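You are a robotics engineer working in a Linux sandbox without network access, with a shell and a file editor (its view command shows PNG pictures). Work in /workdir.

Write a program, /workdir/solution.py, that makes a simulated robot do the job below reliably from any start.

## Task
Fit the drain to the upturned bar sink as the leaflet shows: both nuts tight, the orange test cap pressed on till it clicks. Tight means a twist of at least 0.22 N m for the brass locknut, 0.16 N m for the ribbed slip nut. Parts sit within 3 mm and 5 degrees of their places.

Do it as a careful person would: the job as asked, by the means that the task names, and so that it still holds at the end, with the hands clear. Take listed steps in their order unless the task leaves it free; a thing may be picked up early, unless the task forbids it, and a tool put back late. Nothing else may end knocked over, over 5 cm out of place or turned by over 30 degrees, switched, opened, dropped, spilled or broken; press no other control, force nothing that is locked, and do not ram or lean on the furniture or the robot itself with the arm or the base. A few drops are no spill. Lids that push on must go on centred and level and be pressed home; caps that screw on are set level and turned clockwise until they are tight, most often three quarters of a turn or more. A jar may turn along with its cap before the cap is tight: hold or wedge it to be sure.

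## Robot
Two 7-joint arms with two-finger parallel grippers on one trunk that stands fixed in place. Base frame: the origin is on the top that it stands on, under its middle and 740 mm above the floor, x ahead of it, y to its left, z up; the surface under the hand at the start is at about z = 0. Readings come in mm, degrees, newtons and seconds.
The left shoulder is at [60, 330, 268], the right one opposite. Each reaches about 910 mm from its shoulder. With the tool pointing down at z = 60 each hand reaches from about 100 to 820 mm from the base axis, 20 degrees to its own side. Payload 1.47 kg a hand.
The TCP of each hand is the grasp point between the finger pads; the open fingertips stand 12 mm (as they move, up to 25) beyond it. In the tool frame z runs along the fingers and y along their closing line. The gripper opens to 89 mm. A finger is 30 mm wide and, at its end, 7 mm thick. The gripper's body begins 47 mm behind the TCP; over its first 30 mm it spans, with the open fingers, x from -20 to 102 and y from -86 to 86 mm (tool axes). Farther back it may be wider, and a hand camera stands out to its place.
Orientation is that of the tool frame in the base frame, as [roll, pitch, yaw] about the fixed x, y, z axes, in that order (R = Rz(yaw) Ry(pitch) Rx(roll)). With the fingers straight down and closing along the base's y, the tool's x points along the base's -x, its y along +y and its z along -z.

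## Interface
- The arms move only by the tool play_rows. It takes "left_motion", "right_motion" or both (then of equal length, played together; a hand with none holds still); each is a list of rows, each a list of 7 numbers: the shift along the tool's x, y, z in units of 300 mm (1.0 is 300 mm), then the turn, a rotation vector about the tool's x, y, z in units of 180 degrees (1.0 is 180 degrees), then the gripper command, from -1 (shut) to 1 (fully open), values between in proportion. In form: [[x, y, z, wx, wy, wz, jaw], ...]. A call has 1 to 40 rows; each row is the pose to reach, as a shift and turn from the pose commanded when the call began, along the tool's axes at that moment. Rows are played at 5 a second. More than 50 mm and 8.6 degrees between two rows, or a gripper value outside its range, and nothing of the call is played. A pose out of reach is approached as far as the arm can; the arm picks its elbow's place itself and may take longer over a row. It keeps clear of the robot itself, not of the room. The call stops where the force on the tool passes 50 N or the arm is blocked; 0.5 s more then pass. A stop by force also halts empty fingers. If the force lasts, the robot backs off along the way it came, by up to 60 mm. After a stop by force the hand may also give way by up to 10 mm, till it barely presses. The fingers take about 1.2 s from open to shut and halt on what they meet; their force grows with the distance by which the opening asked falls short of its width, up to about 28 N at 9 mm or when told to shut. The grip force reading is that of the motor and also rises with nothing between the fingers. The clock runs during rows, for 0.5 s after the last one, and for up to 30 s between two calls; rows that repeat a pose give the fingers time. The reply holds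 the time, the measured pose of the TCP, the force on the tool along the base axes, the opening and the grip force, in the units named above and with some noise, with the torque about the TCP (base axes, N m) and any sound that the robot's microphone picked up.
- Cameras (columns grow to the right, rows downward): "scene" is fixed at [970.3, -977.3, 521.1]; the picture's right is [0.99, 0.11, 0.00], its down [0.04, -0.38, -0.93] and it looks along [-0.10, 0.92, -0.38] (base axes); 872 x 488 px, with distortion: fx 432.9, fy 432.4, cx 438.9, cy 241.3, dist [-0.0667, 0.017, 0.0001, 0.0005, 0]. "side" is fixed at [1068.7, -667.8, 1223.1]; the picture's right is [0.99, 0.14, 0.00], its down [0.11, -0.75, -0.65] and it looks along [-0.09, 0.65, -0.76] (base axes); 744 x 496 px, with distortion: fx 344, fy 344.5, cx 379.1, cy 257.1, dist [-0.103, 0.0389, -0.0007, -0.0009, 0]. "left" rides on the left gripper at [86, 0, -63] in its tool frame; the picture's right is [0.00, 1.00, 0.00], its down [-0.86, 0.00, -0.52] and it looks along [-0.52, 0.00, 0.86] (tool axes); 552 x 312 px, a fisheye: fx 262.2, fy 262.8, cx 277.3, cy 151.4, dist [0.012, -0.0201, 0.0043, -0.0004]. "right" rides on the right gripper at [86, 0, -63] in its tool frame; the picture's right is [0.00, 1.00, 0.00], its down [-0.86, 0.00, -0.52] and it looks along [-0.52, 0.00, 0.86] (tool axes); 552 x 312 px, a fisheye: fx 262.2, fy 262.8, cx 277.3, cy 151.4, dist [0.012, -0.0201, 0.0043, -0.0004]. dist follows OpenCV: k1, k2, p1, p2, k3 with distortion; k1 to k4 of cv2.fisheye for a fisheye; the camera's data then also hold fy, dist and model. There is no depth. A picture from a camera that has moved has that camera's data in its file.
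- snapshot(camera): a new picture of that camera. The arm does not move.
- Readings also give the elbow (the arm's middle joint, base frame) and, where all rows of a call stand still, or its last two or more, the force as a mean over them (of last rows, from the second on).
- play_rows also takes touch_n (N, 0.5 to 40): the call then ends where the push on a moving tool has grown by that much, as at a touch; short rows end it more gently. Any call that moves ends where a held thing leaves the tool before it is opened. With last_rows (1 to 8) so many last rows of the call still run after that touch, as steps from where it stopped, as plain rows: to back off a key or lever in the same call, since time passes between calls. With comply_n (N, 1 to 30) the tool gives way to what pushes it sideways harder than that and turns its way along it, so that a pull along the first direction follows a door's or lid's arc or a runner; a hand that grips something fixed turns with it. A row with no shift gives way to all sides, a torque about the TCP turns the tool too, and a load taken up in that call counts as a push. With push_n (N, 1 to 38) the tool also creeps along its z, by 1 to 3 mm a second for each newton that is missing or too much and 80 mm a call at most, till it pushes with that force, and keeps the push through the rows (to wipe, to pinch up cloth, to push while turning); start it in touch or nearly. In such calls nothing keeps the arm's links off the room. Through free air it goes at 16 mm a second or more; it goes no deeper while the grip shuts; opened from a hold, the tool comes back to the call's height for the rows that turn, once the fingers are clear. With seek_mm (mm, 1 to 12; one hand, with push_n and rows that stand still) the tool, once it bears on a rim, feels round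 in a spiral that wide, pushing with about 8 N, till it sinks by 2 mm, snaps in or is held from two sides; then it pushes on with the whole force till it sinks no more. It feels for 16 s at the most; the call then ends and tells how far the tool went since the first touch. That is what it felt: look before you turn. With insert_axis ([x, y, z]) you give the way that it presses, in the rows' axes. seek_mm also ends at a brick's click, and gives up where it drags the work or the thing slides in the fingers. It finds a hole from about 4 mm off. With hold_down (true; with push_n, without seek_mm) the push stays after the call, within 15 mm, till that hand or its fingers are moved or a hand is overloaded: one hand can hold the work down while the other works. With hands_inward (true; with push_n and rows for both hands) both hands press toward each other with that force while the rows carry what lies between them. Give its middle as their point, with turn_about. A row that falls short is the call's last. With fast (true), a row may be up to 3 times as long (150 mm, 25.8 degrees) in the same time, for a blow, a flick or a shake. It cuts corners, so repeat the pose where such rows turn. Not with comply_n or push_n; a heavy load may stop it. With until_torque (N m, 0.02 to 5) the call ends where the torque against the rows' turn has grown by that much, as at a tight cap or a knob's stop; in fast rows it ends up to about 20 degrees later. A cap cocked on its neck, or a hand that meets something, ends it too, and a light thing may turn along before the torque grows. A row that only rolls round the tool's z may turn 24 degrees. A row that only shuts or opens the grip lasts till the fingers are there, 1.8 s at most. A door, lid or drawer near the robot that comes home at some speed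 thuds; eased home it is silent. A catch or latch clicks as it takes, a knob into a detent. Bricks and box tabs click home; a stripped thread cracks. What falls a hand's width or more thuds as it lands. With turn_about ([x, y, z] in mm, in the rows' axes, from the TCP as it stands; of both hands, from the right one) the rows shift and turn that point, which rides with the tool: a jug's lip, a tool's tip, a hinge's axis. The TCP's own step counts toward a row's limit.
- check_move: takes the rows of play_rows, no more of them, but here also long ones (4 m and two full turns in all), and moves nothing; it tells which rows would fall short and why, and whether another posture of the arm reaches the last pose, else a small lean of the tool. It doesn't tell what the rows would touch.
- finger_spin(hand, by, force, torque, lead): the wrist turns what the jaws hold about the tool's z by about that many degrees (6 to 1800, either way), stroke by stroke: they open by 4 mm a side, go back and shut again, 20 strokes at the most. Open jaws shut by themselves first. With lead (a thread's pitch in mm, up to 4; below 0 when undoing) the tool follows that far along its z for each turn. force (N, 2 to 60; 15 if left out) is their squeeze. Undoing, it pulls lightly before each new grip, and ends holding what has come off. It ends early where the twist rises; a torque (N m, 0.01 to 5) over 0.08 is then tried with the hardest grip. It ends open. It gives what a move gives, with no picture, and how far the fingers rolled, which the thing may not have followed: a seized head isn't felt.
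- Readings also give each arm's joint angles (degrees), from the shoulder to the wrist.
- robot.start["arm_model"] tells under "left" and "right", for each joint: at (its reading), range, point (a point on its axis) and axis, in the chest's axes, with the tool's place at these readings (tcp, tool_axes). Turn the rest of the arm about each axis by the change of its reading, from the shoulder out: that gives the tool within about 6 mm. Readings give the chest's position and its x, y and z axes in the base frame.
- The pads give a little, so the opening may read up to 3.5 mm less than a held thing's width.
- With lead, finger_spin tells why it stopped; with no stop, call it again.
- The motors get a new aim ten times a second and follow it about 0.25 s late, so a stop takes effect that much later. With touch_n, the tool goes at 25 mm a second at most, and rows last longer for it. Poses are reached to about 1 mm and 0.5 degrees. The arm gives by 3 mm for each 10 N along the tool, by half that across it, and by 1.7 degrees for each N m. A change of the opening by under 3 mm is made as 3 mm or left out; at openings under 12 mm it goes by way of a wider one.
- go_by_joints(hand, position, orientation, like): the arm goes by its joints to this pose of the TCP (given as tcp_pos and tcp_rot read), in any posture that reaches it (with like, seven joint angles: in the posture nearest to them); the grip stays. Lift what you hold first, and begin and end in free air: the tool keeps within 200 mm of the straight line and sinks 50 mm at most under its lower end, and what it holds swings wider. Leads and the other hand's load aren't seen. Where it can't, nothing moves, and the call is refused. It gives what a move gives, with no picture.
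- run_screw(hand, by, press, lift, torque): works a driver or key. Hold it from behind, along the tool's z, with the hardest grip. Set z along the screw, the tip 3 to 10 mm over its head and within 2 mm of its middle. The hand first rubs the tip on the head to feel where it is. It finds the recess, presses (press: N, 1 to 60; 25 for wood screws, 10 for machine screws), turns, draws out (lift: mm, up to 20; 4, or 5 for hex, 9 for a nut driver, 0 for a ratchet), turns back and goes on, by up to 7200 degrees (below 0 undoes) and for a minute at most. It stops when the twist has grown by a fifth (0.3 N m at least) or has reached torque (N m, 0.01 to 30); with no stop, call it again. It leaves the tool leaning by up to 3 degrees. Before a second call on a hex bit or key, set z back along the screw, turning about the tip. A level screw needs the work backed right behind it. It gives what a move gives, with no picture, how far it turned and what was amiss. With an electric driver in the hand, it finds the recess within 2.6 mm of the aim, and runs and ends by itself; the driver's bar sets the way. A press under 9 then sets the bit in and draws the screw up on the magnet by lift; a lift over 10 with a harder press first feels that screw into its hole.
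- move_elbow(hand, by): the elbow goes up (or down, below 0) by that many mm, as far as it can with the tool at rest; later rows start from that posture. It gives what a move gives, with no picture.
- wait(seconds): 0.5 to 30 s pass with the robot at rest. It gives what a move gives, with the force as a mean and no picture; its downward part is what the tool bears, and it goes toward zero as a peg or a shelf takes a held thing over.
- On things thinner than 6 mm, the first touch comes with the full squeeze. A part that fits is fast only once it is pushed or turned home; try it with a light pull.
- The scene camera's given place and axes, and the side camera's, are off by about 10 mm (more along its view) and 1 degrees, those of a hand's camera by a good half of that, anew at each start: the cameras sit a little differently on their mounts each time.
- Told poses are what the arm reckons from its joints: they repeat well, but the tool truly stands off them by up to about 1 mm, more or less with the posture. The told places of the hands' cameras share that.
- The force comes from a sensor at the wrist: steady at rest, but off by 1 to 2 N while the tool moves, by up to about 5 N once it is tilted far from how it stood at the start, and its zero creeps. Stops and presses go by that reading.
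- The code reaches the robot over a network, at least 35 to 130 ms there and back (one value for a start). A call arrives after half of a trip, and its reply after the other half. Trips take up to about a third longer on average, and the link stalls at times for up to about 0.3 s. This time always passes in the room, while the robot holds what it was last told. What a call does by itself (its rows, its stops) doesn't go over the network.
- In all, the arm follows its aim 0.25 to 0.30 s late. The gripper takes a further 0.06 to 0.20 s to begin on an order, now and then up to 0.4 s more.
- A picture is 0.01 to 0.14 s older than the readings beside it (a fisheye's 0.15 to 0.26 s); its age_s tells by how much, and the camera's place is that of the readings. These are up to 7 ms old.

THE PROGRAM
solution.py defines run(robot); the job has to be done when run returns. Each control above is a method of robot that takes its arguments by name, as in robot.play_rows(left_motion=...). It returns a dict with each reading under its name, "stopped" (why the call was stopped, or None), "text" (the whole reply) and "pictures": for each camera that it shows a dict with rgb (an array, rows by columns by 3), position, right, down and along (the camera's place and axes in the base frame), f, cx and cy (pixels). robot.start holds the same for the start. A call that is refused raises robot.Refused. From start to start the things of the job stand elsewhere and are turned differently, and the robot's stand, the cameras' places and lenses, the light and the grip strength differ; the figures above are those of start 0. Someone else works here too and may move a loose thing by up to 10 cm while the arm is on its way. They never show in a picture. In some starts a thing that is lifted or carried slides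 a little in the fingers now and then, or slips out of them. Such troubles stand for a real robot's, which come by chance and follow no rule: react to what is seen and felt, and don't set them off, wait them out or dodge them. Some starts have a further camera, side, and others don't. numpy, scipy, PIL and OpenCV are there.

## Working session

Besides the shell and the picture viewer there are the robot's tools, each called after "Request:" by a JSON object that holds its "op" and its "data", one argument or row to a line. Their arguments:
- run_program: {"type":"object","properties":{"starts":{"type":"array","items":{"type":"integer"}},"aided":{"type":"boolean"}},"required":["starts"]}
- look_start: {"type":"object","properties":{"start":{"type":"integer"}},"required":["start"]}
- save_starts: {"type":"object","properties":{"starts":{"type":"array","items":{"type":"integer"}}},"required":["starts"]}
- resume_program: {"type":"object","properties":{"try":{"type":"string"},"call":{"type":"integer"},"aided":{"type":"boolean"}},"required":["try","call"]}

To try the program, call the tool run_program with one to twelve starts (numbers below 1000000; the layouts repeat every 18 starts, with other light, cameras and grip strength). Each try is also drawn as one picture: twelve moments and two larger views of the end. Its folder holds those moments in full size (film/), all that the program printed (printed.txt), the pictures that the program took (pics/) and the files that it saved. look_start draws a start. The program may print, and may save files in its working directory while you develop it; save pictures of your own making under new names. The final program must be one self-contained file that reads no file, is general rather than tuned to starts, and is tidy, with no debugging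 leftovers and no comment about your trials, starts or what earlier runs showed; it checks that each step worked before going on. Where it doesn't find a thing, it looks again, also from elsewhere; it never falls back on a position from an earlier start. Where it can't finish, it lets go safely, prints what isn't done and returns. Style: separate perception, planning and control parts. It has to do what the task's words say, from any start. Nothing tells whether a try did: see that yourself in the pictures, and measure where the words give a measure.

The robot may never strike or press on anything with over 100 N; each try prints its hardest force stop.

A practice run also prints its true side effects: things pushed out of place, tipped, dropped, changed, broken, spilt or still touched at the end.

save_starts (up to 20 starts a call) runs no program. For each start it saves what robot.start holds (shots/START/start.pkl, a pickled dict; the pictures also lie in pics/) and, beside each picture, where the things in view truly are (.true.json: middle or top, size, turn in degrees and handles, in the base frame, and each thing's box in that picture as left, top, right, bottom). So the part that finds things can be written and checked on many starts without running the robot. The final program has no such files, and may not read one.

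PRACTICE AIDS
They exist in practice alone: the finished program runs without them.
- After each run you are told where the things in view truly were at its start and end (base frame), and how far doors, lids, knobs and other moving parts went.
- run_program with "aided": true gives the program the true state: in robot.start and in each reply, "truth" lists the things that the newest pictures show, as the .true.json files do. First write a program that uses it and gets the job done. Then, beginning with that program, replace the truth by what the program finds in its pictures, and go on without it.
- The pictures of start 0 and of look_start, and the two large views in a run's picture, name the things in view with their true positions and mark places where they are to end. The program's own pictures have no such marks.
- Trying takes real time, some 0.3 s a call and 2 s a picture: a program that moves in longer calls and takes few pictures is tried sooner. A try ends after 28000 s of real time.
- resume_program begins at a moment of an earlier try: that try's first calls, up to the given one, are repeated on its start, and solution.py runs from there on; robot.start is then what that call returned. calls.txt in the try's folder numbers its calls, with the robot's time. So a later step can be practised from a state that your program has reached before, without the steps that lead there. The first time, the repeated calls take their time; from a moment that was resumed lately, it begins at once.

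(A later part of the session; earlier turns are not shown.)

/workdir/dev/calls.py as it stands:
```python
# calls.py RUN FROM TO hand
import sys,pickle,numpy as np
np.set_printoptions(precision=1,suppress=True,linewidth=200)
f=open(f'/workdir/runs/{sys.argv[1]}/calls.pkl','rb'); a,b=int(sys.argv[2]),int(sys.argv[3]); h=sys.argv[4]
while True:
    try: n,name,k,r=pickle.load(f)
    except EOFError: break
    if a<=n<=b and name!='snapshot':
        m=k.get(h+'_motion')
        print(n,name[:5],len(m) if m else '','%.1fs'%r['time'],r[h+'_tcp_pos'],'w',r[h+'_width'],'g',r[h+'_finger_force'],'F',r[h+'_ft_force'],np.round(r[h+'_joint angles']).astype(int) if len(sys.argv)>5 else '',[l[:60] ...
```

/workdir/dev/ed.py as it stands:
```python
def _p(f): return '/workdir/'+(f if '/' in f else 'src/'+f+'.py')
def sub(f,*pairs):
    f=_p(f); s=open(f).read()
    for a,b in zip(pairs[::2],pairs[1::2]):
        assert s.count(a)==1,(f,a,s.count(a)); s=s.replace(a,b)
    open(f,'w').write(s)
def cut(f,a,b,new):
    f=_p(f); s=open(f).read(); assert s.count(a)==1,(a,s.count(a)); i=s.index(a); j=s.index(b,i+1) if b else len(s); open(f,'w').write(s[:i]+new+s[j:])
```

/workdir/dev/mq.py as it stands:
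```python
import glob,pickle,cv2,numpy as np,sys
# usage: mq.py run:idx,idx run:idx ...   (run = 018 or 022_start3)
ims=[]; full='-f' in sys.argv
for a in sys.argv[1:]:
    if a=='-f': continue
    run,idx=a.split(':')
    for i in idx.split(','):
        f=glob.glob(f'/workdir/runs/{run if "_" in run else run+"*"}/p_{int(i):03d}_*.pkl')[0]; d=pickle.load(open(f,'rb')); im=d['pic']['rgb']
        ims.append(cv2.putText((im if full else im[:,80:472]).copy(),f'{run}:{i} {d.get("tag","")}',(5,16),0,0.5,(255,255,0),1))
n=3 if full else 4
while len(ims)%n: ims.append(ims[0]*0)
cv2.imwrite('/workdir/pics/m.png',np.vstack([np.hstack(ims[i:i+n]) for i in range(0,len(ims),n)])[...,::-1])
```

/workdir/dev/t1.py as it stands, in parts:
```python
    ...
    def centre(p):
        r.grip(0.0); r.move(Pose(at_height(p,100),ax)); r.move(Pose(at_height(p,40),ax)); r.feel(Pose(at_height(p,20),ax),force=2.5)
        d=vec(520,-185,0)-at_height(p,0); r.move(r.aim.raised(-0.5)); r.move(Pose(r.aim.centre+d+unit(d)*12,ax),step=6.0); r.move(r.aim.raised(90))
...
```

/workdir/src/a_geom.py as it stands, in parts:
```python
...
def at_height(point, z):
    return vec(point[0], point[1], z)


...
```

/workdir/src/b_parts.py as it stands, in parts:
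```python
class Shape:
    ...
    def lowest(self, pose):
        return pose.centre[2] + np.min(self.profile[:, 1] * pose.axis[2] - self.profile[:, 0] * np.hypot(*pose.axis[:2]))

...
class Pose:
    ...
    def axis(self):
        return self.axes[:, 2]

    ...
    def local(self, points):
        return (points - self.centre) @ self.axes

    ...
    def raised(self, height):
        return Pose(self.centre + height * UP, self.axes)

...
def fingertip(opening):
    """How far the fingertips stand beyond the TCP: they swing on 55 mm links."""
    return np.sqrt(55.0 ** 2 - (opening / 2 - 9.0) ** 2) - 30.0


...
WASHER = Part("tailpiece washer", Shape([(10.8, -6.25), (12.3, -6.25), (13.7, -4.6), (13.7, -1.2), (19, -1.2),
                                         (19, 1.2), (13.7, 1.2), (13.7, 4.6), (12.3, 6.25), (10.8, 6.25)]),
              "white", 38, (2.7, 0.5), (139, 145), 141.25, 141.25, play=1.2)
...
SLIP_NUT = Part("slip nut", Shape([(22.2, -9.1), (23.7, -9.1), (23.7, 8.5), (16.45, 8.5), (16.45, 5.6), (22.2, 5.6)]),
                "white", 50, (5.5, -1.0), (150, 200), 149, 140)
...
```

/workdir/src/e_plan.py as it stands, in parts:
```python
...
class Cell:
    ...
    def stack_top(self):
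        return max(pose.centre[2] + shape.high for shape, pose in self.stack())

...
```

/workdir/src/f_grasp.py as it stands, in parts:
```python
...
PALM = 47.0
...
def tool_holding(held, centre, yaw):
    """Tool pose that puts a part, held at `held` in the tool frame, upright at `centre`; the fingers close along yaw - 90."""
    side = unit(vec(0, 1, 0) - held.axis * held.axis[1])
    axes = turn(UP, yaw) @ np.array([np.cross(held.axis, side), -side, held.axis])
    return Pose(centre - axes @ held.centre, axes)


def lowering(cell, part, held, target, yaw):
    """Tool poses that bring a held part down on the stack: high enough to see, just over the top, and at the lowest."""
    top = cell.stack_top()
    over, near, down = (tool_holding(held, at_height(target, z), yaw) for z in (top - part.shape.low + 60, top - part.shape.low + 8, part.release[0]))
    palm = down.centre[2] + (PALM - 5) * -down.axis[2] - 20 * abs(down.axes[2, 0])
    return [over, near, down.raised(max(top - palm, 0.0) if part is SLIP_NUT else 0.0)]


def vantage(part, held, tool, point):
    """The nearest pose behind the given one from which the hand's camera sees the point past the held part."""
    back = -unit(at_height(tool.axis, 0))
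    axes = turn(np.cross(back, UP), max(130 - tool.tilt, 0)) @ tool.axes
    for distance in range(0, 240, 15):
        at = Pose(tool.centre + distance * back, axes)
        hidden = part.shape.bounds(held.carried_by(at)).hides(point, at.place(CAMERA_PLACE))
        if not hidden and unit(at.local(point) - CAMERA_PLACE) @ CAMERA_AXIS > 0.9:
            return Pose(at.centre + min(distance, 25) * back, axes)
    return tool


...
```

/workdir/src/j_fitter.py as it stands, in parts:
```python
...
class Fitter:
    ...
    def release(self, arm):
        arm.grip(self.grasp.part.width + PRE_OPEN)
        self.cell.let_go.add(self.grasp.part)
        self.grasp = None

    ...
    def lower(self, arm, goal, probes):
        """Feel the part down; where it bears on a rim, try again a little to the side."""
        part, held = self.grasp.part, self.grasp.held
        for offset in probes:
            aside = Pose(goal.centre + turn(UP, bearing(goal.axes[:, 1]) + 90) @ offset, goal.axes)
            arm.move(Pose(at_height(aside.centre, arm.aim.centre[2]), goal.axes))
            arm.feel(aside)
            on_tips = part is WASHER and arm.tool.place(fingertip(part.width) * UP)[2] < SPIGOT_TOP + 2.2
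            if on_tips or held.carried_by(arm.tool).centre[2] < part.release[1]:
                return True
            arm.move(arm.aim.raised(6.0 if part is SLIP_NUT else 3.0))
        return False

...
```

```bash
cd /workdir; python dev/sum.py 069 | cut -c1-330
```

```text
== 069_start156
   T1443(.37 .51 .47) rel0.24 T1452(.32 1.00 .76) rel0.53 p29:examine T1444(.29 .39 .42) rel0.30 | min again 1.11 held 1.18 stack 0.47 on_stack 1.50 | end #611 p52 939s
== 069_start157
   #118 p13 167s sight_held rubber gasket from [ 0.3 -24.2 17.7] ax-0.1 to [ -1.6 -24.3 12.4] t179.5 y92 s=1.80 ax0.5 | err [-2. 0.2 1.1] t0
   #156 p16 206s    stopped play_rows stopped in row 3 (right hand): the force on the tool passed its limit at 50 N (the readings are from after the stop); the commanded pose is now the measured one
   #156 p16 206s    text play_rows ['stopped in row 3 (right hand): the force on the tool passed its limit at 50 N (the readings are from after the stop); the commanded pose is now the me']
   #156 p16 206s >> Setback: the right arm was stopped: stopped in row 3 (right hand): the force on the tool passed its limit at 50 N (the readings are from after the stop); the commanded pose is now the measured one.
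   #167 p17 218s    stopped play_rows stopped in row 3 (right hand): the force on the tool passed its limit at 50 N (the readings are from after the stop); the commanded pose is now the measured one
   #167 p17 218s    text play_rows ['stopped in row 3 (right hand): the force on the tool passed its limit at 50 N (the readings are from after the stop); the commanded pose is now the me']
   #167 p17 218s >> Setback: the right arm was stopped: stopped in row 3 (right hand): the force on the tool passed its limit at 50 N (the readings are from after the stop); the commanded pose is now the measured one.
   #175 p18 227s    stopped play_rows stopped in row 3 (right hand): the force on the tool passed its limit at 50 N (the readings are from after the stop); the commanded pose is now the measured one
   #175 p18 227s    text play_rows ['stopped in row 3 (right hand): the force on the tool passed its limit at 50 N (the readings are from after the stop); the commanded pose is now the me']
   #175 p18 227s >> Setback: the right arm was stopped: stopped in row 3 (right hand): the force on the tool passed its limit at 50 N (the readings are from after the stop); the commanded pose is now the measured one.
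   p14:probes1 p15:probes4 T1442(.50 .69 .43) rel0.28 T1445(-.00 .72 .60) rel0.45 p41:examine p52:swing T1438(.20 .29 .23) rel0.20 T1443(.27 .40 .35) rel0.23 | min again 1.30 held 1.16 stack 0.47 on_stack 1.45 | end #719 p64 1081s
== 069_start158
   #117 p13 168s sight_held rubber gasket from [ -0.5 -24.2 18. ] ax0.2 to [ -2.2 -23.6 19.9] t179.2 y86 s=1.81 ax0.8 | err [-2.6 0.8 2.2] t0
   #128 p14 182s sight_held rubber gasket from [ -2.2 -23.6 19.9] ax0.8 to [ -1.9 -23.4 20.4] t179.1 y86 s=1.73 ax0.8 | err [-2.6 1.3 2.3] t1
   #537 p47 856s sight_again test cap [467.1 508.3 25.4] t22.0 y1 s=0.14| err [-67.9 -9.7 15.4] t0 y-2.0
   #537 p47 856s >> Setback: the test cap is no longer where it was.
   T1444(.29 .92 .72) rel0.48 p36:probes1 p37:probes2 T1444(.28 .42 .40) rel0.33 | min again 0.14 held 1.18 stack 0.48 on_stack 1.34 | end #621 p54 965s
== 069_start159
   #144 p16 197s sight_on_stack rubber gasket [470.9 12.5 108.8] t17.9 y89 s=1.56| err [-2.1 -0.5 -3.2] t19 y178.0
   p17:tamp T1448(.28 .71 .45) rel0.42 T1437(.33 .40 .41) rel0.35 | min again 1.26 held 1.23 stack 0.45 on_stack 1.44 | end #605 p53 922s
== 069_start160
   #399 p41 559s sight_again slip nut [605.1 497.7 18.1] t0.0 y0 s=0.09| err [ -5.9 -82.3 9.1] t0 y78.0
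   #399 p41 559s >> Setback: the slip nut is no longer where it was.
   #661 p55 973s sight_on_stack test cap [488. 86. 211.9] t0.2 y-15 s=1.68| err [-1. -2. -0.1] t0 y94.0
   p17:tamp T1446(.37 .66 .60) rel0.20 T1451(.40 .84 .84) rel0.41 T1439(.28 .29 .27) rel0.06 T1443(.29 .56 .60) rel0.47 | min again 0.09 held 1.15 stack 0.53 on_stack 1.51 | end #664 p55 978s
== 069_start161
   #326 p39 500s sight_again slip nut [565.8 150.7 18.1] t0.0 y0 s=0.17| err [ 0.8 -71.3 9.1] t0 y47.0
   #326 p39 500s >> Setback: the slip nut is no longer where it was.
   #338 p40 516s sight_on_stack tailpiece [438.4 35.3 177.6] t0.3 y-1 s=1.70| err [ 0.4 -0.7 -2.4] t0 y12.0
   T1506(.37 .66 .69) rel0.32 T1445(.24 .26 .24) rel0.16 T1452(.33 .49 .44) rel0.35 | min again 0.17 held 1.25 stack 0.50 on_stack 1.45 | end #552 p53 896s
== 069_start162
   #380 p37 546s >> Setback: the tailpiece is not in the hand.
   #381 p37 547s    stopped go_by_joints stopped (left hand): the held thing left the tool; the commanded pose is now the measured one
   #381 p37 547s    text go_by_joints ['stopped (left hand): the held thing left the tool; the commanded pose is now the measured one']
   #381 p37 547s >> Setback: the left arm was stopped: stopped (left hand): the held thing left the tool; the commanded pose is now the measured one.
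   #403 p40 580s    stopped play_rows stopped in row 3 (left hand): the held thing left the tool; the commanded pose is now the measured one
   #403 p40 580s    text play_rows ['stopped in row 3 (left hand): the held thing left the tool; the commanded pose is now the measured one']
   #403 p40 580s >> Setback: the left arm was stopped: stopped in row 3 (left hand): the held thing left the tool; the commanded pose is now the measured one.
   #761 p70 1176s sight_stack [495.4 40. 140. ] t0.0 y14 s=0.58| err [ 1.4 2. -0. ] t0 y-76.0
   p17:tamp T1446(.38 .50 .47) rel0.25 T1451(.41 .88 .57) rel0.47 p36:swing p47:examine p50:swing T1440(.27 .43 .43) rel0.40 | min again 1.35 held 1.23 stack 0.50 on_stack 1.45 | end #764 p70 1182s
== 069_start163
   p17:tamp T1445(.38 .72 .58) rel0.34 p36:examine T1438(-.01 .47 .41) rel0.46 | min again 1.17 held 1.02 stack 0.41 on_stack 1.39 | end #618 p57 967s
== 069_start164
   #122 p14 171s sight_held rubber gasket from [ 0.5 -25. 19.7] ax-0.1 to [ -1.3 -26.3 19.4] t179.6 y96 s=1.78 ax0.3 | err [-1.4 -2.1 1.7] t0
   #138 p16 192s sight_on_stack rubber gasket [492. 122.3 110.7] t18.2 y-101 s=1.57| err [-2. -0.7 -0.3] t18 y-3.0
   #160 p18 224s sight_on_stack rubber gasket [492. 123.2 110.2] t18.3 y-100 s=1.58| err [-2. 0.2 0.2] t15 y7.0
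   #160 p18 224s >> Setback: the rubber gasket is hung up.
   #240 p28 327s sight_held locknut from [ 0.1 -1.2 15.8] ax-0.1 to [-1.9 -1.7 16.1] t179.6 y68 s=1.70 ax0.4 | err [-1.2 -2.2 0.5] t1
   #324 p33 476s >> Setback: the fingers did not close on the tailpiece washer.
   #340 p35 496s sight_again tailpiece washer [355.3 372.7 15.3] t0.0 y0 s=0.13| err [ 28.3 -17.3 9.3] t0 y135.0
   #340 p35 496s >> Setback: the tailpiece washer is no longer where it was.
   #415 p46 610s sight_on_stack tailpiece washer [492.4 129.1 141.4] t0.7 y-30 s=1.54| err [-0.6 2.1 0.4] t0 y99.0
   #435 p49 638s sight_held tailpiece from [ 8.6 -0. 28.5] ax-23.0 to [12.3 -0.3 37.8] t154.6 y47 s=1.25 ax-24.5 | err [-2.6 0.2 -7.9] t0
   #491 p56 723s sight_on_stack slip nut [491.9 127.8 156.7] t0.1 y44 s=1.54| err [-1.1 0.8 7.7] t0 y161.0
   #649 p62 1009s >> Setback: the test cap is not in the hand.
   #650 p62 1010s    stopped play_rows stopped in row 1 (left hand): the held thing left the tool; the commanded pose is now the measured one
   #650 p62 1010s    text play_rows ['stopped in row 1 (left hand): the held thing left the tool; the commanded pose is now the measured one']
   #650 p62 1010s >> Setback: the left arm was stopped: stopped in row 1 (left hand): the held thing left the tool; the commanded pose is now the measured one.
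   #674 p66 1044s >> Setback: the test cap is no longer where it was.
   #703 p70 1083s sight_stack [491.6 127.1 140. ] t0.0 y66 s=0.58| err [-1.4 2.1 0. ] t0 y-24.0
   #703 p70 1083s sight_on_stack slip nut [491.7 127. 140. ] t0.9 y-104 s=1.64| err [-1.3 2. 0. ] t0 y160.0
   #787 p80 1195s sight_stack [492.1 127.3 140. ] t0.0 y66 s=0.53| err [-0.9 2.3 0. ] t0 y-24.0
   p18:tamp p19:tamp T1441(.21 .57 .46) rel0.39 p38:examine T1444(.33 .31 .36) rel0.26 p74:examine | min again 0.13 held 0.73 stack 0.45 on_stack 1.36 | end #790 p80 1201s
== 069_start165
   #321 p35 480s sight_held tailpiece from [18.5 -0. 22.3] ax-53.0 to [17.5 1.3 23.9] t109.7 y90 s=1.57 ax-53.7 | err [-2.5 1. 0.3] t92
   T1445(.33 .75 .73) rel0.55 T1440(.31 .26 .26) rel0.21 T1446(.23 .49 .47) rel0.42 | min again 1.29 held 1.13 stack 0.45 on_stack 1.36 | end #604 p50 954s
== 069_start166
   #340 p32 478s sight_held tailpiece washer from [-0.2 -0. 22.5] ax11.9 to [-0.2 -0.7 23.3] t167.2 y16 s=1.44 ax12.6 | err [-2.2 -0.1 0.3] t0
   #346 p33 485s sight_held tailpiece washer from [-0.2 -0.7 23.3] ax12.6 to [-0. -1. 22.7] t167.2 y16 s=1.38 ax12.7 | err [-2.1 -0.5 0.6] t1
   #361 p35 504s sight_again tailpiece [495.7 271. 47.3] t2.5 y0 s=1.11| err [ 19.7 -19. 30.3] t92 y-126.0
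   #367 p36 511s sight_again tailpiece [489.3 276.1 38.9] t4.7 y-0 s=1.00| err [ 13.3 -13.9 21.9] t92 y-126.0
   #373 p37 518s sight_again tailpiece [484.3 281.7 26.4] t92.4 y62 s=1.02| err [ 8.3 -8.3 9.4] t92 y-126.0
   #458 p47 641s sight_held tailpiece from [18. -0.1 23.1] ax-53.6 to [17.9 -0. 22.8] t111.4 y-70 s=1.46 ax-53.1 | err [-2.4 0.9 0.7] t17
   #458 p47 641s sight_stack [415.9 30.7 140. ] t0.0 y51 s=0.50| err [-2.1 -5.3 0. ] t0 y47.0
   #469 p48 653s sight_held tailpiece from [17.9 -0. 22.8] ax-53.1 to [17.6 0. 23.4] t112.2 y-69 s=1.47 ax-52.8 | err [-2.4 0.8 2.1] t1
   #486 p49 672s sight_stack [414.4 28.7 140. ] t0.0 y51 s=0.42| err [-3.6 -7.3 0. ] t0 y47.0
   #486 p49 672s sight_on_stack tailpiece [414.4 28.8 180. ] t0.4 y105 s=1.42| err [-2.6 -6.2 0. ] t0 y-74.0
   #514 p53 711s sight_stack [415.6 33. 140. ] t0.0 y51 s=0.45| err [-2.4 -3. 0. ] t0 y47.0
   #522 p54 728s sight_on_stack slip nut [417.4 34.3 148.7] t0.4 y-147 s=1.41| err [ 0.4 -1.7 8.7] t0 y77.0
   #534 p55 746s sight_stack [416. 36.4 140. ] t0.0 y51 s=0.43| err [-2. 0.4 0. ] t0 y47.0
   #608 p56 948s sight_stack [413.9 37.6 140. ] t0.0 y51 s=0.51| err [-2.1 0.6 0. ] t0 y47.0
   #608 p56 948s sight_on_stack slip nut [414. 37.6 147.6] t0.9 y43 s=1.63| err [-2. 0.6 -1.4] t0 y65.0
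   #617 p57 962s sight_stack [413.9 36. 140. ] t0.0 y51 s=0.45| err [-2.1 -1. 0. ] t0 y47.0
   #617 p57 962s sight_on_stack slip nut [413.9 35.9 148.4] t0.9 y43 s=1.55| err [-2.1 -1.1 -0.6] t0 y65.0
   #617 p57 962s >> Setback: the slip nut is not tight on its seat.
   #706 p59 1160s sight_stack [412. 38.4 140. ] t0.0 y51 s=0.56| err [-2. -0.6 0. ] t0 y45.0
   #706 p59 1160s sight_on_stack slip nut [412. 38.3 139.2] t0.8 y-166 s=1.64| err [-2. -0.7 -0.8] t0 y63.0
   #719 p61 1178s sight_again test cap [598.4 165.6 25.9] t23.8 y-3 s=0.15| err [ 15.4 -70.4 6.9] t0 y100.0
   #719 p61 1178s >> Setback: the test cap is no longer where it was.
   #730 p62 1191s sight_stack [414.1 36.5 140. ] t0.0 y51 s=0.58| err [ 0.1 -2.5 0. ] t0 y45.0
   #730 p62 1191s sight_on_stack slip nut [414.1 36.5 140. ] t0.6 y-166 s=1.55| err [ 0.1 -2.5 -0. ] t0 y63.0
   p17:tamp T1446(.14 .48 .52) rel0.10 T1449(.41 .75 .73) rel0.14 T1452(.50 .54 .74) rel0.44 p40:examine p47:probes1 p48:probes4 T1449(.21 .29 .26) rel0.22 | min again 0.15 held 1.38 stack 0.42 on_stack 1.41 | end #789 p68 1265s
== 069_start167
   #413 p43 589s sight_on_stack tailpiece [511.9 28.6 180.1] t0.7 y-75 s=1.60| err [-1.1 -2.4 0.1] t0 y-44.0
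   #573 p52 893s    stopped play_rows stopped in row 3 (right hand): the held thing left the tool; the commanded pose is now the measured one
   #573 p52 893s    text play_rows ['stopped in row 3 (right hand): the held thing left the tool; the commanded pose is now the measured one']
   #573 p52 893s >> Setback: the right arm was stopped: stopped in row 3 (right hand): the held thing left the tool; the commanded pose is now the measured one.
   #574 p52 894s >> Setback: the test cap is not in the hand.
   #597 p55 925s sight_again test cap [499. 181.6 11.8] t173.7 y-2 s=1.70| err [-1. -2.4 -0.2] t175 y-9.0
   #626 p59 968s sight_again test cap [498.9 181.8 11.9] t173.4 y-3 s=1.59| err [-1.1 -2.2 -0.1] t175 y-9.0
   T1448(.33 .78 .72) rel0.36 p34:examine p41:probes1 p42:probes4 T1440(.26 .29 .28) rel0.27 p57:examine | min again 1.18 held 1.31 stack 0.48 on_stack 1.48 | end #701 p65 1079s
```

```bash
cd /workdir; awk '{n=substr($1,2)+0} n>=110 && n<=205' runs/069_start157/log.txt | cut -c1-170 | grep -v "text play\|stopped play"; python dev/calls.py 069_start157 150 158 right | cut -c1-200; python dev/mq.py 069_start157:13,14,15,16,17,18
```

```text
#113 p12 162s feel False right [ 657.4 -265.5   40.5] F[ 0.2 -0.1  0.3] w17.1 short 0.6 
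#118 p13 167s sight_held rubber gasket from [  0.3 -24.2  17.7] ax-0.1 to [ -1.6 -24.3  12.4] t179.5 y92 s=1.80 ax0.5 | err [-2.   0.2  1.1] t0 
#124 p13 176s start right c3/0 q[ 29  14   8 102  -3  64  38] [499.  -15.1 151.5] t179.5 y0 
#126 p14 176s sight_held rubber gasket from [ -1.6 -24.3  12.4] ax0.5 to [  0.2 -23.3  11.5] t179.6 y92 s=1.79 ax-0.3 | err [0.5 0.5 1. ] t0 
#126 p14 176s sight_stack [498.3   8.4 140. ] t0.0 y13 s=0.65| err [ 0.3 -0.6  0. ] t0 y12.0 
#133 p14 184s feel True right [499.1 -14.1 165.1] F[-0.4 -0.9  1.8] w10.4 short 24.2 
#134 p14 184s lower False 
#137 p15 186s sight_held rubber gasket from [  0.2 -23.3  11.5] ax-0.3 to [  0.  -23.1  11.6] t179.6 y92 s=1.78 ax-0.3 | err [0.7 0.6 0.6] t0 
#144 p15 194s feel True right [499.5 -14.3 165.3] F[-0.1 -0.8  1.2] w10.4 short 24.1 
#147 p15 197s feel True right [494.  -15.5 165.7] F[ 0.  -0.5  0.3] w10.4 short 24.2 
#150 p15 200s feel True right [498.2 -16.7 165.3] F[ 0.2 -0.3  1.1] w10.4 short 23.8 
#151 p15 201s lower False 
#154 p16 203s sight_held rubber gasket from [  0.  -23.1  11.6] ax-0.3 to [ -0.1 -23.1  11.7] t179.7 y92 s=1.79 ax-0.2 | err [0.  1.6 1.1] t1 
#156 p16 206s >> Setback: the right arm was stopped: stopped in row 3 (right hand): the force on the tool passed its limit at 50 N (the readings are from after the stop);
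#163 p16 214s start right c1/0 q[ 29  19   8  95  -3  66 -23] [518.4  -3.1 150.6] t179.7 y60 
#165 p17 215s sight_held rubber gasket from [ -0.1 -23.1  11.7] ax-0.2 to [ -0.3 -23.3   8.5] t179.6 y92 s=1.78 ax-0.3 | err [-0.1  1.2  0.6] t0 
#165 p17 215s sight_stack [498.5   8.3 140. ] t0.0 y13 s=0.65| err [ 0.5 -0.7 -0. ] t0 y12.0 
#167 p17 218s >> Setback: the right arm was stopped: stopped in row 3 (right hand): the force on the tool passed its limit at 50 N (the readings are from after the stop);
#171 p17 223s start right c1/0 q[ 28  22  11  91  -5  67 -80] [518.5  20.3 147.3] t179.6 y120 
#173 p18 224s sight_held rubber gasket from [ -0.3 -23.3   8.5] ax-0.3 to [ -0.5 -23.8   8.2] t179.2 y92 s=1.71 ax-0.7 | err [-0.3  0.7 -0.1] t0 
#173 p18 224s sight_stack [498.7   8.4 140. ] t0.0 y13 s=0.65| err [ 0.7 -0.6 -0. ] t0 y12.0 
#175 p18 227s >> Setback: the right arm was stopped: stopped in row 3 (right hand): the force on the tool passed its limit at 50 N (the readings are from after the stop);
#179 p18 232s start right c1/0 q[ -1  31  10  91  -7  58 -81] [ 656.8 -264.7   30.9] t179.2 y92 
#181 p18 237s feel True right [ 656.5 -265.1   34.4] F[ 0.6 -0.3  0.9] w10.1 short 7.5 
#186 p18 244s park True right 
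#187 p18 246s park True left 
#190 p18 251s start right c4/0 q[ 47   7  -4  77 -16  78  44] [515.5   8.4 463.1] t156.0 y0 
#196 p19 259s start right c3/0 q[ 33  11  -3  71  21  86 -59] [498.7  25.3 463.1] t156.0 y90 
#198 p20 260s find_sink ([498.8   7.6 140. ] t0.0 y12, 0.79) 
#201 p20 265s start right c2/0 q[29 21  8 82 -3 77 37] [531.8   7.6 273.8] t180.0 y0 
#203 p21 266s sight_stack [498.4   8.1 140. ] t0.0 y12 s=0.63| err [ 0.4 -0.9 -0. ] t0 y12.0 
#204 p21 268s start right c2/0 q[ 31  -2 -23 115  -5  43  11] [ 615.4 -266.3  304.3] t156.0 y0 
150 play_ 19 200.1s [498.2, -16.7, 165.3] w 10.4 g 22.2 F [0.2, -0.3, 1.1]  ['stopped in row 5 (right hand): the force on the tool changed']
151 play_ 1 200.9s [498.4, -16.6, 168.7] w 10.4 g 22.4 F [0.1, -0.6, 0.3]  
152 play_ 2 201.9s [498.5, -14.9, 213.6] w 10.4 g 22.2 F [0.2, -0.1, -0.1]  
153 wait  203.0s [498.4, -14.7, 213.5] w 10.4 g 22.3 F [0.0, 0.0, 0.0]  
155 play_ 1 204.7s [498.5, -14.7, 213.5] w 10.4 g 22.0 F [0.1, 0.0, -0.2]  
156 play_ 3 206.1s [498.3, -14.7, 165.5] w 10.4 g 22.0 F [0.5, -0.1, 0.4]  ['stopped in row 3 (right hand): the force on the tool passed ']
157 play_ 2 207.1s [498.2, -14.5, 195.3] w 10.4 g 21.9 F [0.3, -0.3, -0.3]  
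158 play_ 2 208.2s [498.4, -14.3, 225.2] w 10.4 g 21.6 F [0.0, -0.4, -0.1]  
```

View /workdir/pics/m.png

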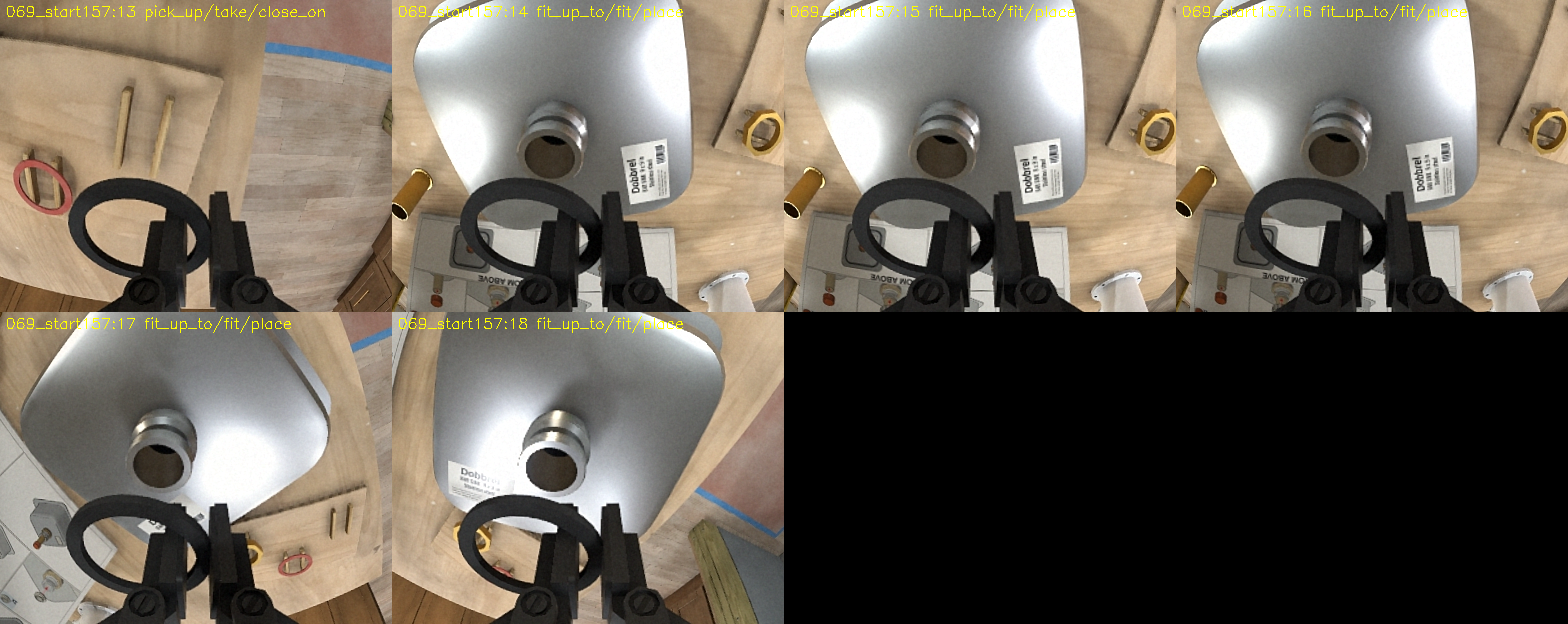

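```bash
cd /workdir; python - <<'E'
exec(open('dev/ed.py').read())
cut('f_grasp','def lowering(','def vantage(','''def lowering(cell, part, held, target, yaw):
    """Tool poses that bring a held part down on the stack: high enough to see, just over the top, and at the lowest."""
    top, tips = cell.stack_top(), held.local(np.array([(x, 0, fingertip(part.width)) for x in (-15, 15)]))
    heights = top + 60 - part.shape.low, top + max(8 - part.shape.low, 6 - tips[:, 2].min()), part.release[0]
    over, near, down = (tool_holding(held, at_height(target, height), yaw) for height in heights)
    palm = down.centre[2] + (PALM - 5) * -down.axis[2] - 20 * abs(down.axes[2, 0])
    return [over, near, down.raised(max(top - palm, 0.0) if part is SLIP_NUT else 0.0)]


''')
sub('j_fitter','on_tips = part is WASHER and arm','on_tips = (part is WASHER or part.offset) and arm')
E
awk '{n=substr($1,2)+0} n>=355 && n<=640' runs/069_start166/log.txt | cut -c1-170 | grep -v "text play\|stopped play\|park\|grip right\|grip left" | awk '/advance/{c++; if(c>3 && c%6) next} {print}'; grep calibrate runs/069_start166/log.txt
```

```text
#357 p34 498s sight_stack [416.6  35.8 140. ] t0.0 y51 s=0.61| err [-1.4 -0.2  0. ] t0 y47.0 
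#357 p34 498s sight_on_stack tailpiece washer [416.4  35.7 140.9] t0.4 y-16 s=1.61| err [-1.6 -0.3 -0.1] t0 y171.0 
#357 p34 498s >> Fitted: tailpiece washer.
#358 p34 501s start left c23/20 q[ 53  28 -47 104  12  75 -31] [495.3 270.8  29.6] t160.8 y-32 
#361 p35 504s sight_again tailpiece [495.7 271.   47.3] t2.5 y0 s=1.11| err [ 19.7 -19.   30.3] t92 y-126.0 
#361 p35 504s look_closer [495.8 271.   47.3] t2.4 y0 
#361 p35 504s nearby_grasp opt c2 [494.7 270.2  77.8] t177.6 y-29 
#367 p36 511s sight_again tailpiece [489.3 276.1  38.9] t4.7 y-0 s=1.00| err [ 13.3 -13.9  21.9] t92 y-126.0 
#367 p36 511s look_closer [489.2 276.1  38.9] t4.7 y-0 
#367 p36 511s nearby_grasp opt c3 [487.2 274.7  69.4] t175.3 y-29 
#373 p37 518s sight_again tailpiece [484.3 281.7  26.4] t92.4 y62 s=1.02| err [ 8.3 -8.3  9.4] t92 y-126.0 
#373 p37 518s look_closer [484.3 281.7  26.4] t92.4 y62 
#373 p37 518s nearby_grasp opt c12 [503.4 269.5  37.7] t167.6 y-32 
#377 p38 522s sight_again tailpiece [476.1 288.6  17.3] t92.4 y-124 s=1.26| err [ 0.1 -1.4  0.3] t92 y-126.0 
#377 p38 522s look_closer [476.1 288.6  17.3] t92.4 y-124 
#377 p38 522s nearby_grasp None 
#380 p38 529s start left c4/0 q[ 40 -11 -35 147 -15  31  17] [474.  288.6 136.2] t168.0 y0 
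#382 p39 530s sight_again tailpiece [476.3 289.1  17.4] t92.4 y-124 s=1.35| err [ 0.3 -0.9  0.4] t92 y-126.0 
#382 p39 530s look_closer [476.3 289.1  17.4] t92.4 y-124 
#403 p39 559s start right c3/0 q[ 50  58  10  47  -2  65 -35] [476.3 287.  136.2] t168.0 y90 
#405 p40 560s sight_again tailpiece [474.8 289.8  18.2] t91.1 y53 s=1.61| err [-1.2 -0.2  1.2] t92 y-126.0 
#405 p40 560s look_closer [475.2 289.4  17.4] t92.4 y54 
#405 p40 560s examine None [4s]
#412 p40 575s start left c24/22 q[ 48   1 -41 130  -4  56 -29] [460.7 300.8  27.8] t172.4 y-38 
#414 p41 576s sight_again tailpiece [475.8 288.9  17.3] t92.4 y54 s=1.26| err [-0.2 -1.1  0.3] t92 y-126.0 
#414 p41 576s look_closer [475.8 288.9  17.3] t92.4 y54 
#414 p41 576s nearby_grasp opt c22 [461.3 300.3  27.8] t172.4 y-38 
#417 p42 580s sight_again tailpiece [475.5 289.5  16.3] t91.6 y54 s=1.39| err [-0.5 -0.5 -0.7] t92 y-126.0 
#417 p42 580s look_closer [475.8 289.1  17.3] t92.4 y54 
#417 p42 580s nearby_grasp opt c22 [461.3 300.5  27.8] t172.4 y-38 
#419 p42 587s feel False left [461.5 299.7  27.4] F[-0.1  0.3 -0.5] w46.7 short 0.9 
#424 p43 592s sight_held tailpiece from [19.  -0.   7.6] ax-56.1 to [19.5  0.1  7.5] t79.5 y-100 s=1.50 ax-56.0 | err [ 0.3  0.4 -0.4] t92 
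#427 p43 598s start left c13/0 q[  47   -4  -41  138  -15   42 -111] [487.3 303.5  27.6] t171.9 y-128 
#429 p43 602s feel True left [487.6 304.1  27.6] F[ 0.3 -0.1 -0.2] w31.5 short 4.1 
#433 p43 608s start left c24/6 q[  30   25  -45  107   32   79 -157] [492.4 310.3  30.1] t155.4 y-128 
#435 p44 610s sight_again tailpiece [476.  288.5  17.3] t92.4 y-35 s=1.47| err [ 1.  -1.5  0.3] t92 y144.0 
#435 p44 610s look_closer [476.  288.5  17.3] t92.4 y-35 
#435 p44 610s nearby_grasp opt c6 [492.1 309.1  30.1] t155.6 y-128 
#441 p45 616s sight_again tailpiece [476.  288.5  17.3] t92.4 y-35 s=1.43| err [ 1.  -1.5  0.3] t92 y144.0 
#441 p45 616s look_closer [476.  288.5  17.3] t92.4 y-35 
#441 p45 616s nearby_grasp opt c6 [492.  309.2  30.1] t155.6 y-128 
#445 p45 624s feel False left [491.8 308.8  29.2] F[-0.1 -0.7 -1.2] w46.7 short 0.5 
#450 p46 629s sight_held tailpiece from [18.4 -0.  21.5] ax-52.7 to [18.  -0.1 23.1] t109.9 y-71 s=1.53 ax-53.6 | err [ 0.1 -1.6  0.5] t92 
#456 p46 640s start left c9/0 q[ 51   9 -45 111  50  91  52] [424.5  49.3 202.3] t109.9 y60 
#458 p47 641s sight_held tailpiece from [18.  -0.1 23.1] ax-53.6 to [17.9 -0.  22.8] t111.4 y-70 s=1.46 ax-53.1 | err [-2.4  0.9  0.7] t17 
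#458 p47 641s sight_stack [415.9  30.7 140. ] t0.0 y51 s=0.50| err [-2.1 -5.3  0. ] t0 y47.0 
#465 p47 650s feel True left [423.6  43.6 212.1] F[ 0.9 -1.3 -1. ] w31.5 short 9.7 
#466 p47 651s lower False 
#469 p48 653s sight_held tailpiece from [17.9 -0.  22.8] ax-53.1 to [17.6  0.  23.4] t112.2 y-69 s=1.47 ax-52.8 | err [-2.4  0.8  2.1] t1 
#476 p48 661s feel True left [423.6  43.8 212.1] F[ 0.9 -1.7 -0.5] w31.5 short 9.6 
#479 p48 665s feel True left [422.4  42.  211.9] F[ 1.  -1.5 -0.6] w31.5 short 9.4 
#482 p48 668s feel True left [424.4  45.7 206.8] F[ 0.4 -1.8 -0.6] w31.5 short 4.3 
#482 p48 668s lower True 
#486 p49 672s sight_stack [414.4  28.7 140. ] t0.0 y51 s=0.42| err [-3.6 -7.3  0. ] t0 y47.0 
#486 p49 672s sight_on_stack tailpiece [414.4  28.8 180. ] t0.4 y105 s=1.42| err [-2.6 -6.2  0. ] t0 y-74.0 
#486 p49 672s >> Fitted: tailpiece.
#490 p49 680s start left c53/34 q[ 55  31 -48 109  16  32  35] [707.8 259.   38.3] t157.6 y33 
#493 p50 682s sight_again slip nut [719.3 265.8  14.7] t15.0 y2 s=1.59| err [ 1.3 -1.2 -0.3] t15 y-118.0 
#493 p50 682s look_closer [719.3 265.8  14.7] t14.9 y3 
#493 p50 682s nearby_grasp opt c49 [713.1 263.6  30.6] t157.7 y34 
#498 p51 688s sight_again slip nut [719.5 266.1  14.6] t14.3 y0 s=1.69| err [ 1.5 -0.9 -0.4] t15 y-118.0 
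#498 p51 688s look_closer [719.4 266.   14.8] t14.9 y2 
#498 p51 688s nearby_grasp opt c49 [713.2 263.7  30.7] t157.6 y34 
#503 p51 697s feel False left [713.4 263.2  31.3] F[ 0.5 -0.3  2.1] w64.9 short 0.4 
#508 p52 703s sight_held slip nut from [-0.1 -0.  17.8] ax33.5 to [ 0.6 -0.1 21.9] t142.8 y33 s=1.47 ax34.5 | err [-0.8  1.5  1.1] t15 
#512 p52 710s start left c4/0 q[  45    1  -33  108   36   85 -116] [421.2  40.6 196.2] t142.8 y-120 
#514 p53 711s sight_held slip nut from [ 0.6 -0.1 21.9] ax34.5 to [ 0.4 -0.1 21.9] t144.9 y33 s=1.46 ax32.8 | err [ 1.9 -0.2  1.9] t1 
#514 p53 711s sight_stack [415.6  33.  140. ] t0.0 y51 s=0.45| err [-2.4 -3.   0. ] t0 y47.0 
#518 p53 724s feel False left [422.   44.1 194.5] F[ 0.  -1.2 -1.2] w50.4 short 0.2 
#518 p53 724s lower True 
#522 p54 728s sight_stack [417.4  34.3 140. ] t0.0 y51 s=0.52| err [-0.6 -1.7  0. ] t0 y47.0 
#522 p54 728s sight_on_stack slip nut [417.4  34.3 148.7] t0.4 y-147 s=1.41| err [ 0.4 -1.7  8.7] t0 y77.0 
#531 p54 744s start right c6/0 q[-60 -23 119  97 -18  79 -76] [426.2  32.7 160.5] t142.0 y-10 
#534 p55 746s sight_stack [416.   36.4 140. ] t0.0 y51 s=0.43| err [-2.   0.4  0. ] t0 y47.0 
#539 p55 755s feel False right [409.3  42.6 160.5] F[ 0.6 -0.1 -0.1] w61.2 short 0.4 
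#541 p55 761s advance 120 turned 120 z148.3 tw -0.10 F[ 2.9 -1.  -0.8] 
#545 p55 774s advance 120 turned 240 z147.6 tw -0.11 F[ 0.8 -1.4 -1.1] 
#549 p55 786s advance 120 turned 360 z146.8 tw -0.06 F[ 0.9 -2.5  2.2] 
#561 p55 823s advance 120 turned 720 z144.7 tw -0.12 F[ 0.8 -1.5 -0.6] 
#585 p55 896s advance 120 turned 1440 z140.4 tw -0.15 F[ 0.8 -1.5 -0.6] 
#602 p55 942s feel True right [409.5  42.  161.1] F[ 0.  -0.1 -0.9] w49.2 short 88.9 
#604 p55 944s check_on_thread None 
#608 p56 948s sight_stack [413.9  37.6 140. ] t0.0 y51 s=0.51| err [-2.1  0.6  0. ] t0 y47.0 
#608 p56 948s sight_on_stack slip nut [414.   37.6 147.6] t0.9 y43 s=1.63| err [-2.   0.6 -1.4] t0 y65.0 
#614 p56 959s start left c3/0 q[ 56  31 -39  75  25 100  18] [498.5  37.6 260.7] t160.0 y0 
#617 p57 962s sight_stack [413.9  36.  140. ] t0.0 y51 s=0.45| err [-2.1 -1.   0. ] t0 y47.0 
#617 p57 962s sight_on_stack slip nut [413.9  35.9 148.4] t0.9 y43 s=1.55| err [-2.1 -1.1 -0.6] t0 y65.0 
#617 p57 962s screw_down False [5s]
#617 p57 962s >> Setback: the slip nut is not tight on its seat.
#624 p57 975s start right c10/0 q[   1  -31   57  134   -9   43 -116] [421.7  40.5 160. ] t142.0 y30 
#626 p58 976s sight_stack [415.   37.1 140. ] t0.0 y51 s=0.64| err [-1.   0.1  0. ] t0 y47.0 
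#631 p58 985s feel False right [405.6  37.7 160.5] F[ 0.6 -0.2 -0.7] w61.6 short 0.9 
#32 p6 35s calibrate ([-1.1  2.4  1.8 -0.2  0.3  0.2], [418.3  36.  140. ] t0.0 y51) 
#62 p10 81s calibrate ([ 2.1  3.4  0.6 -0.9  0.2 -0. ], [419.3  34.6 140. ] t0.0 y51) 
```

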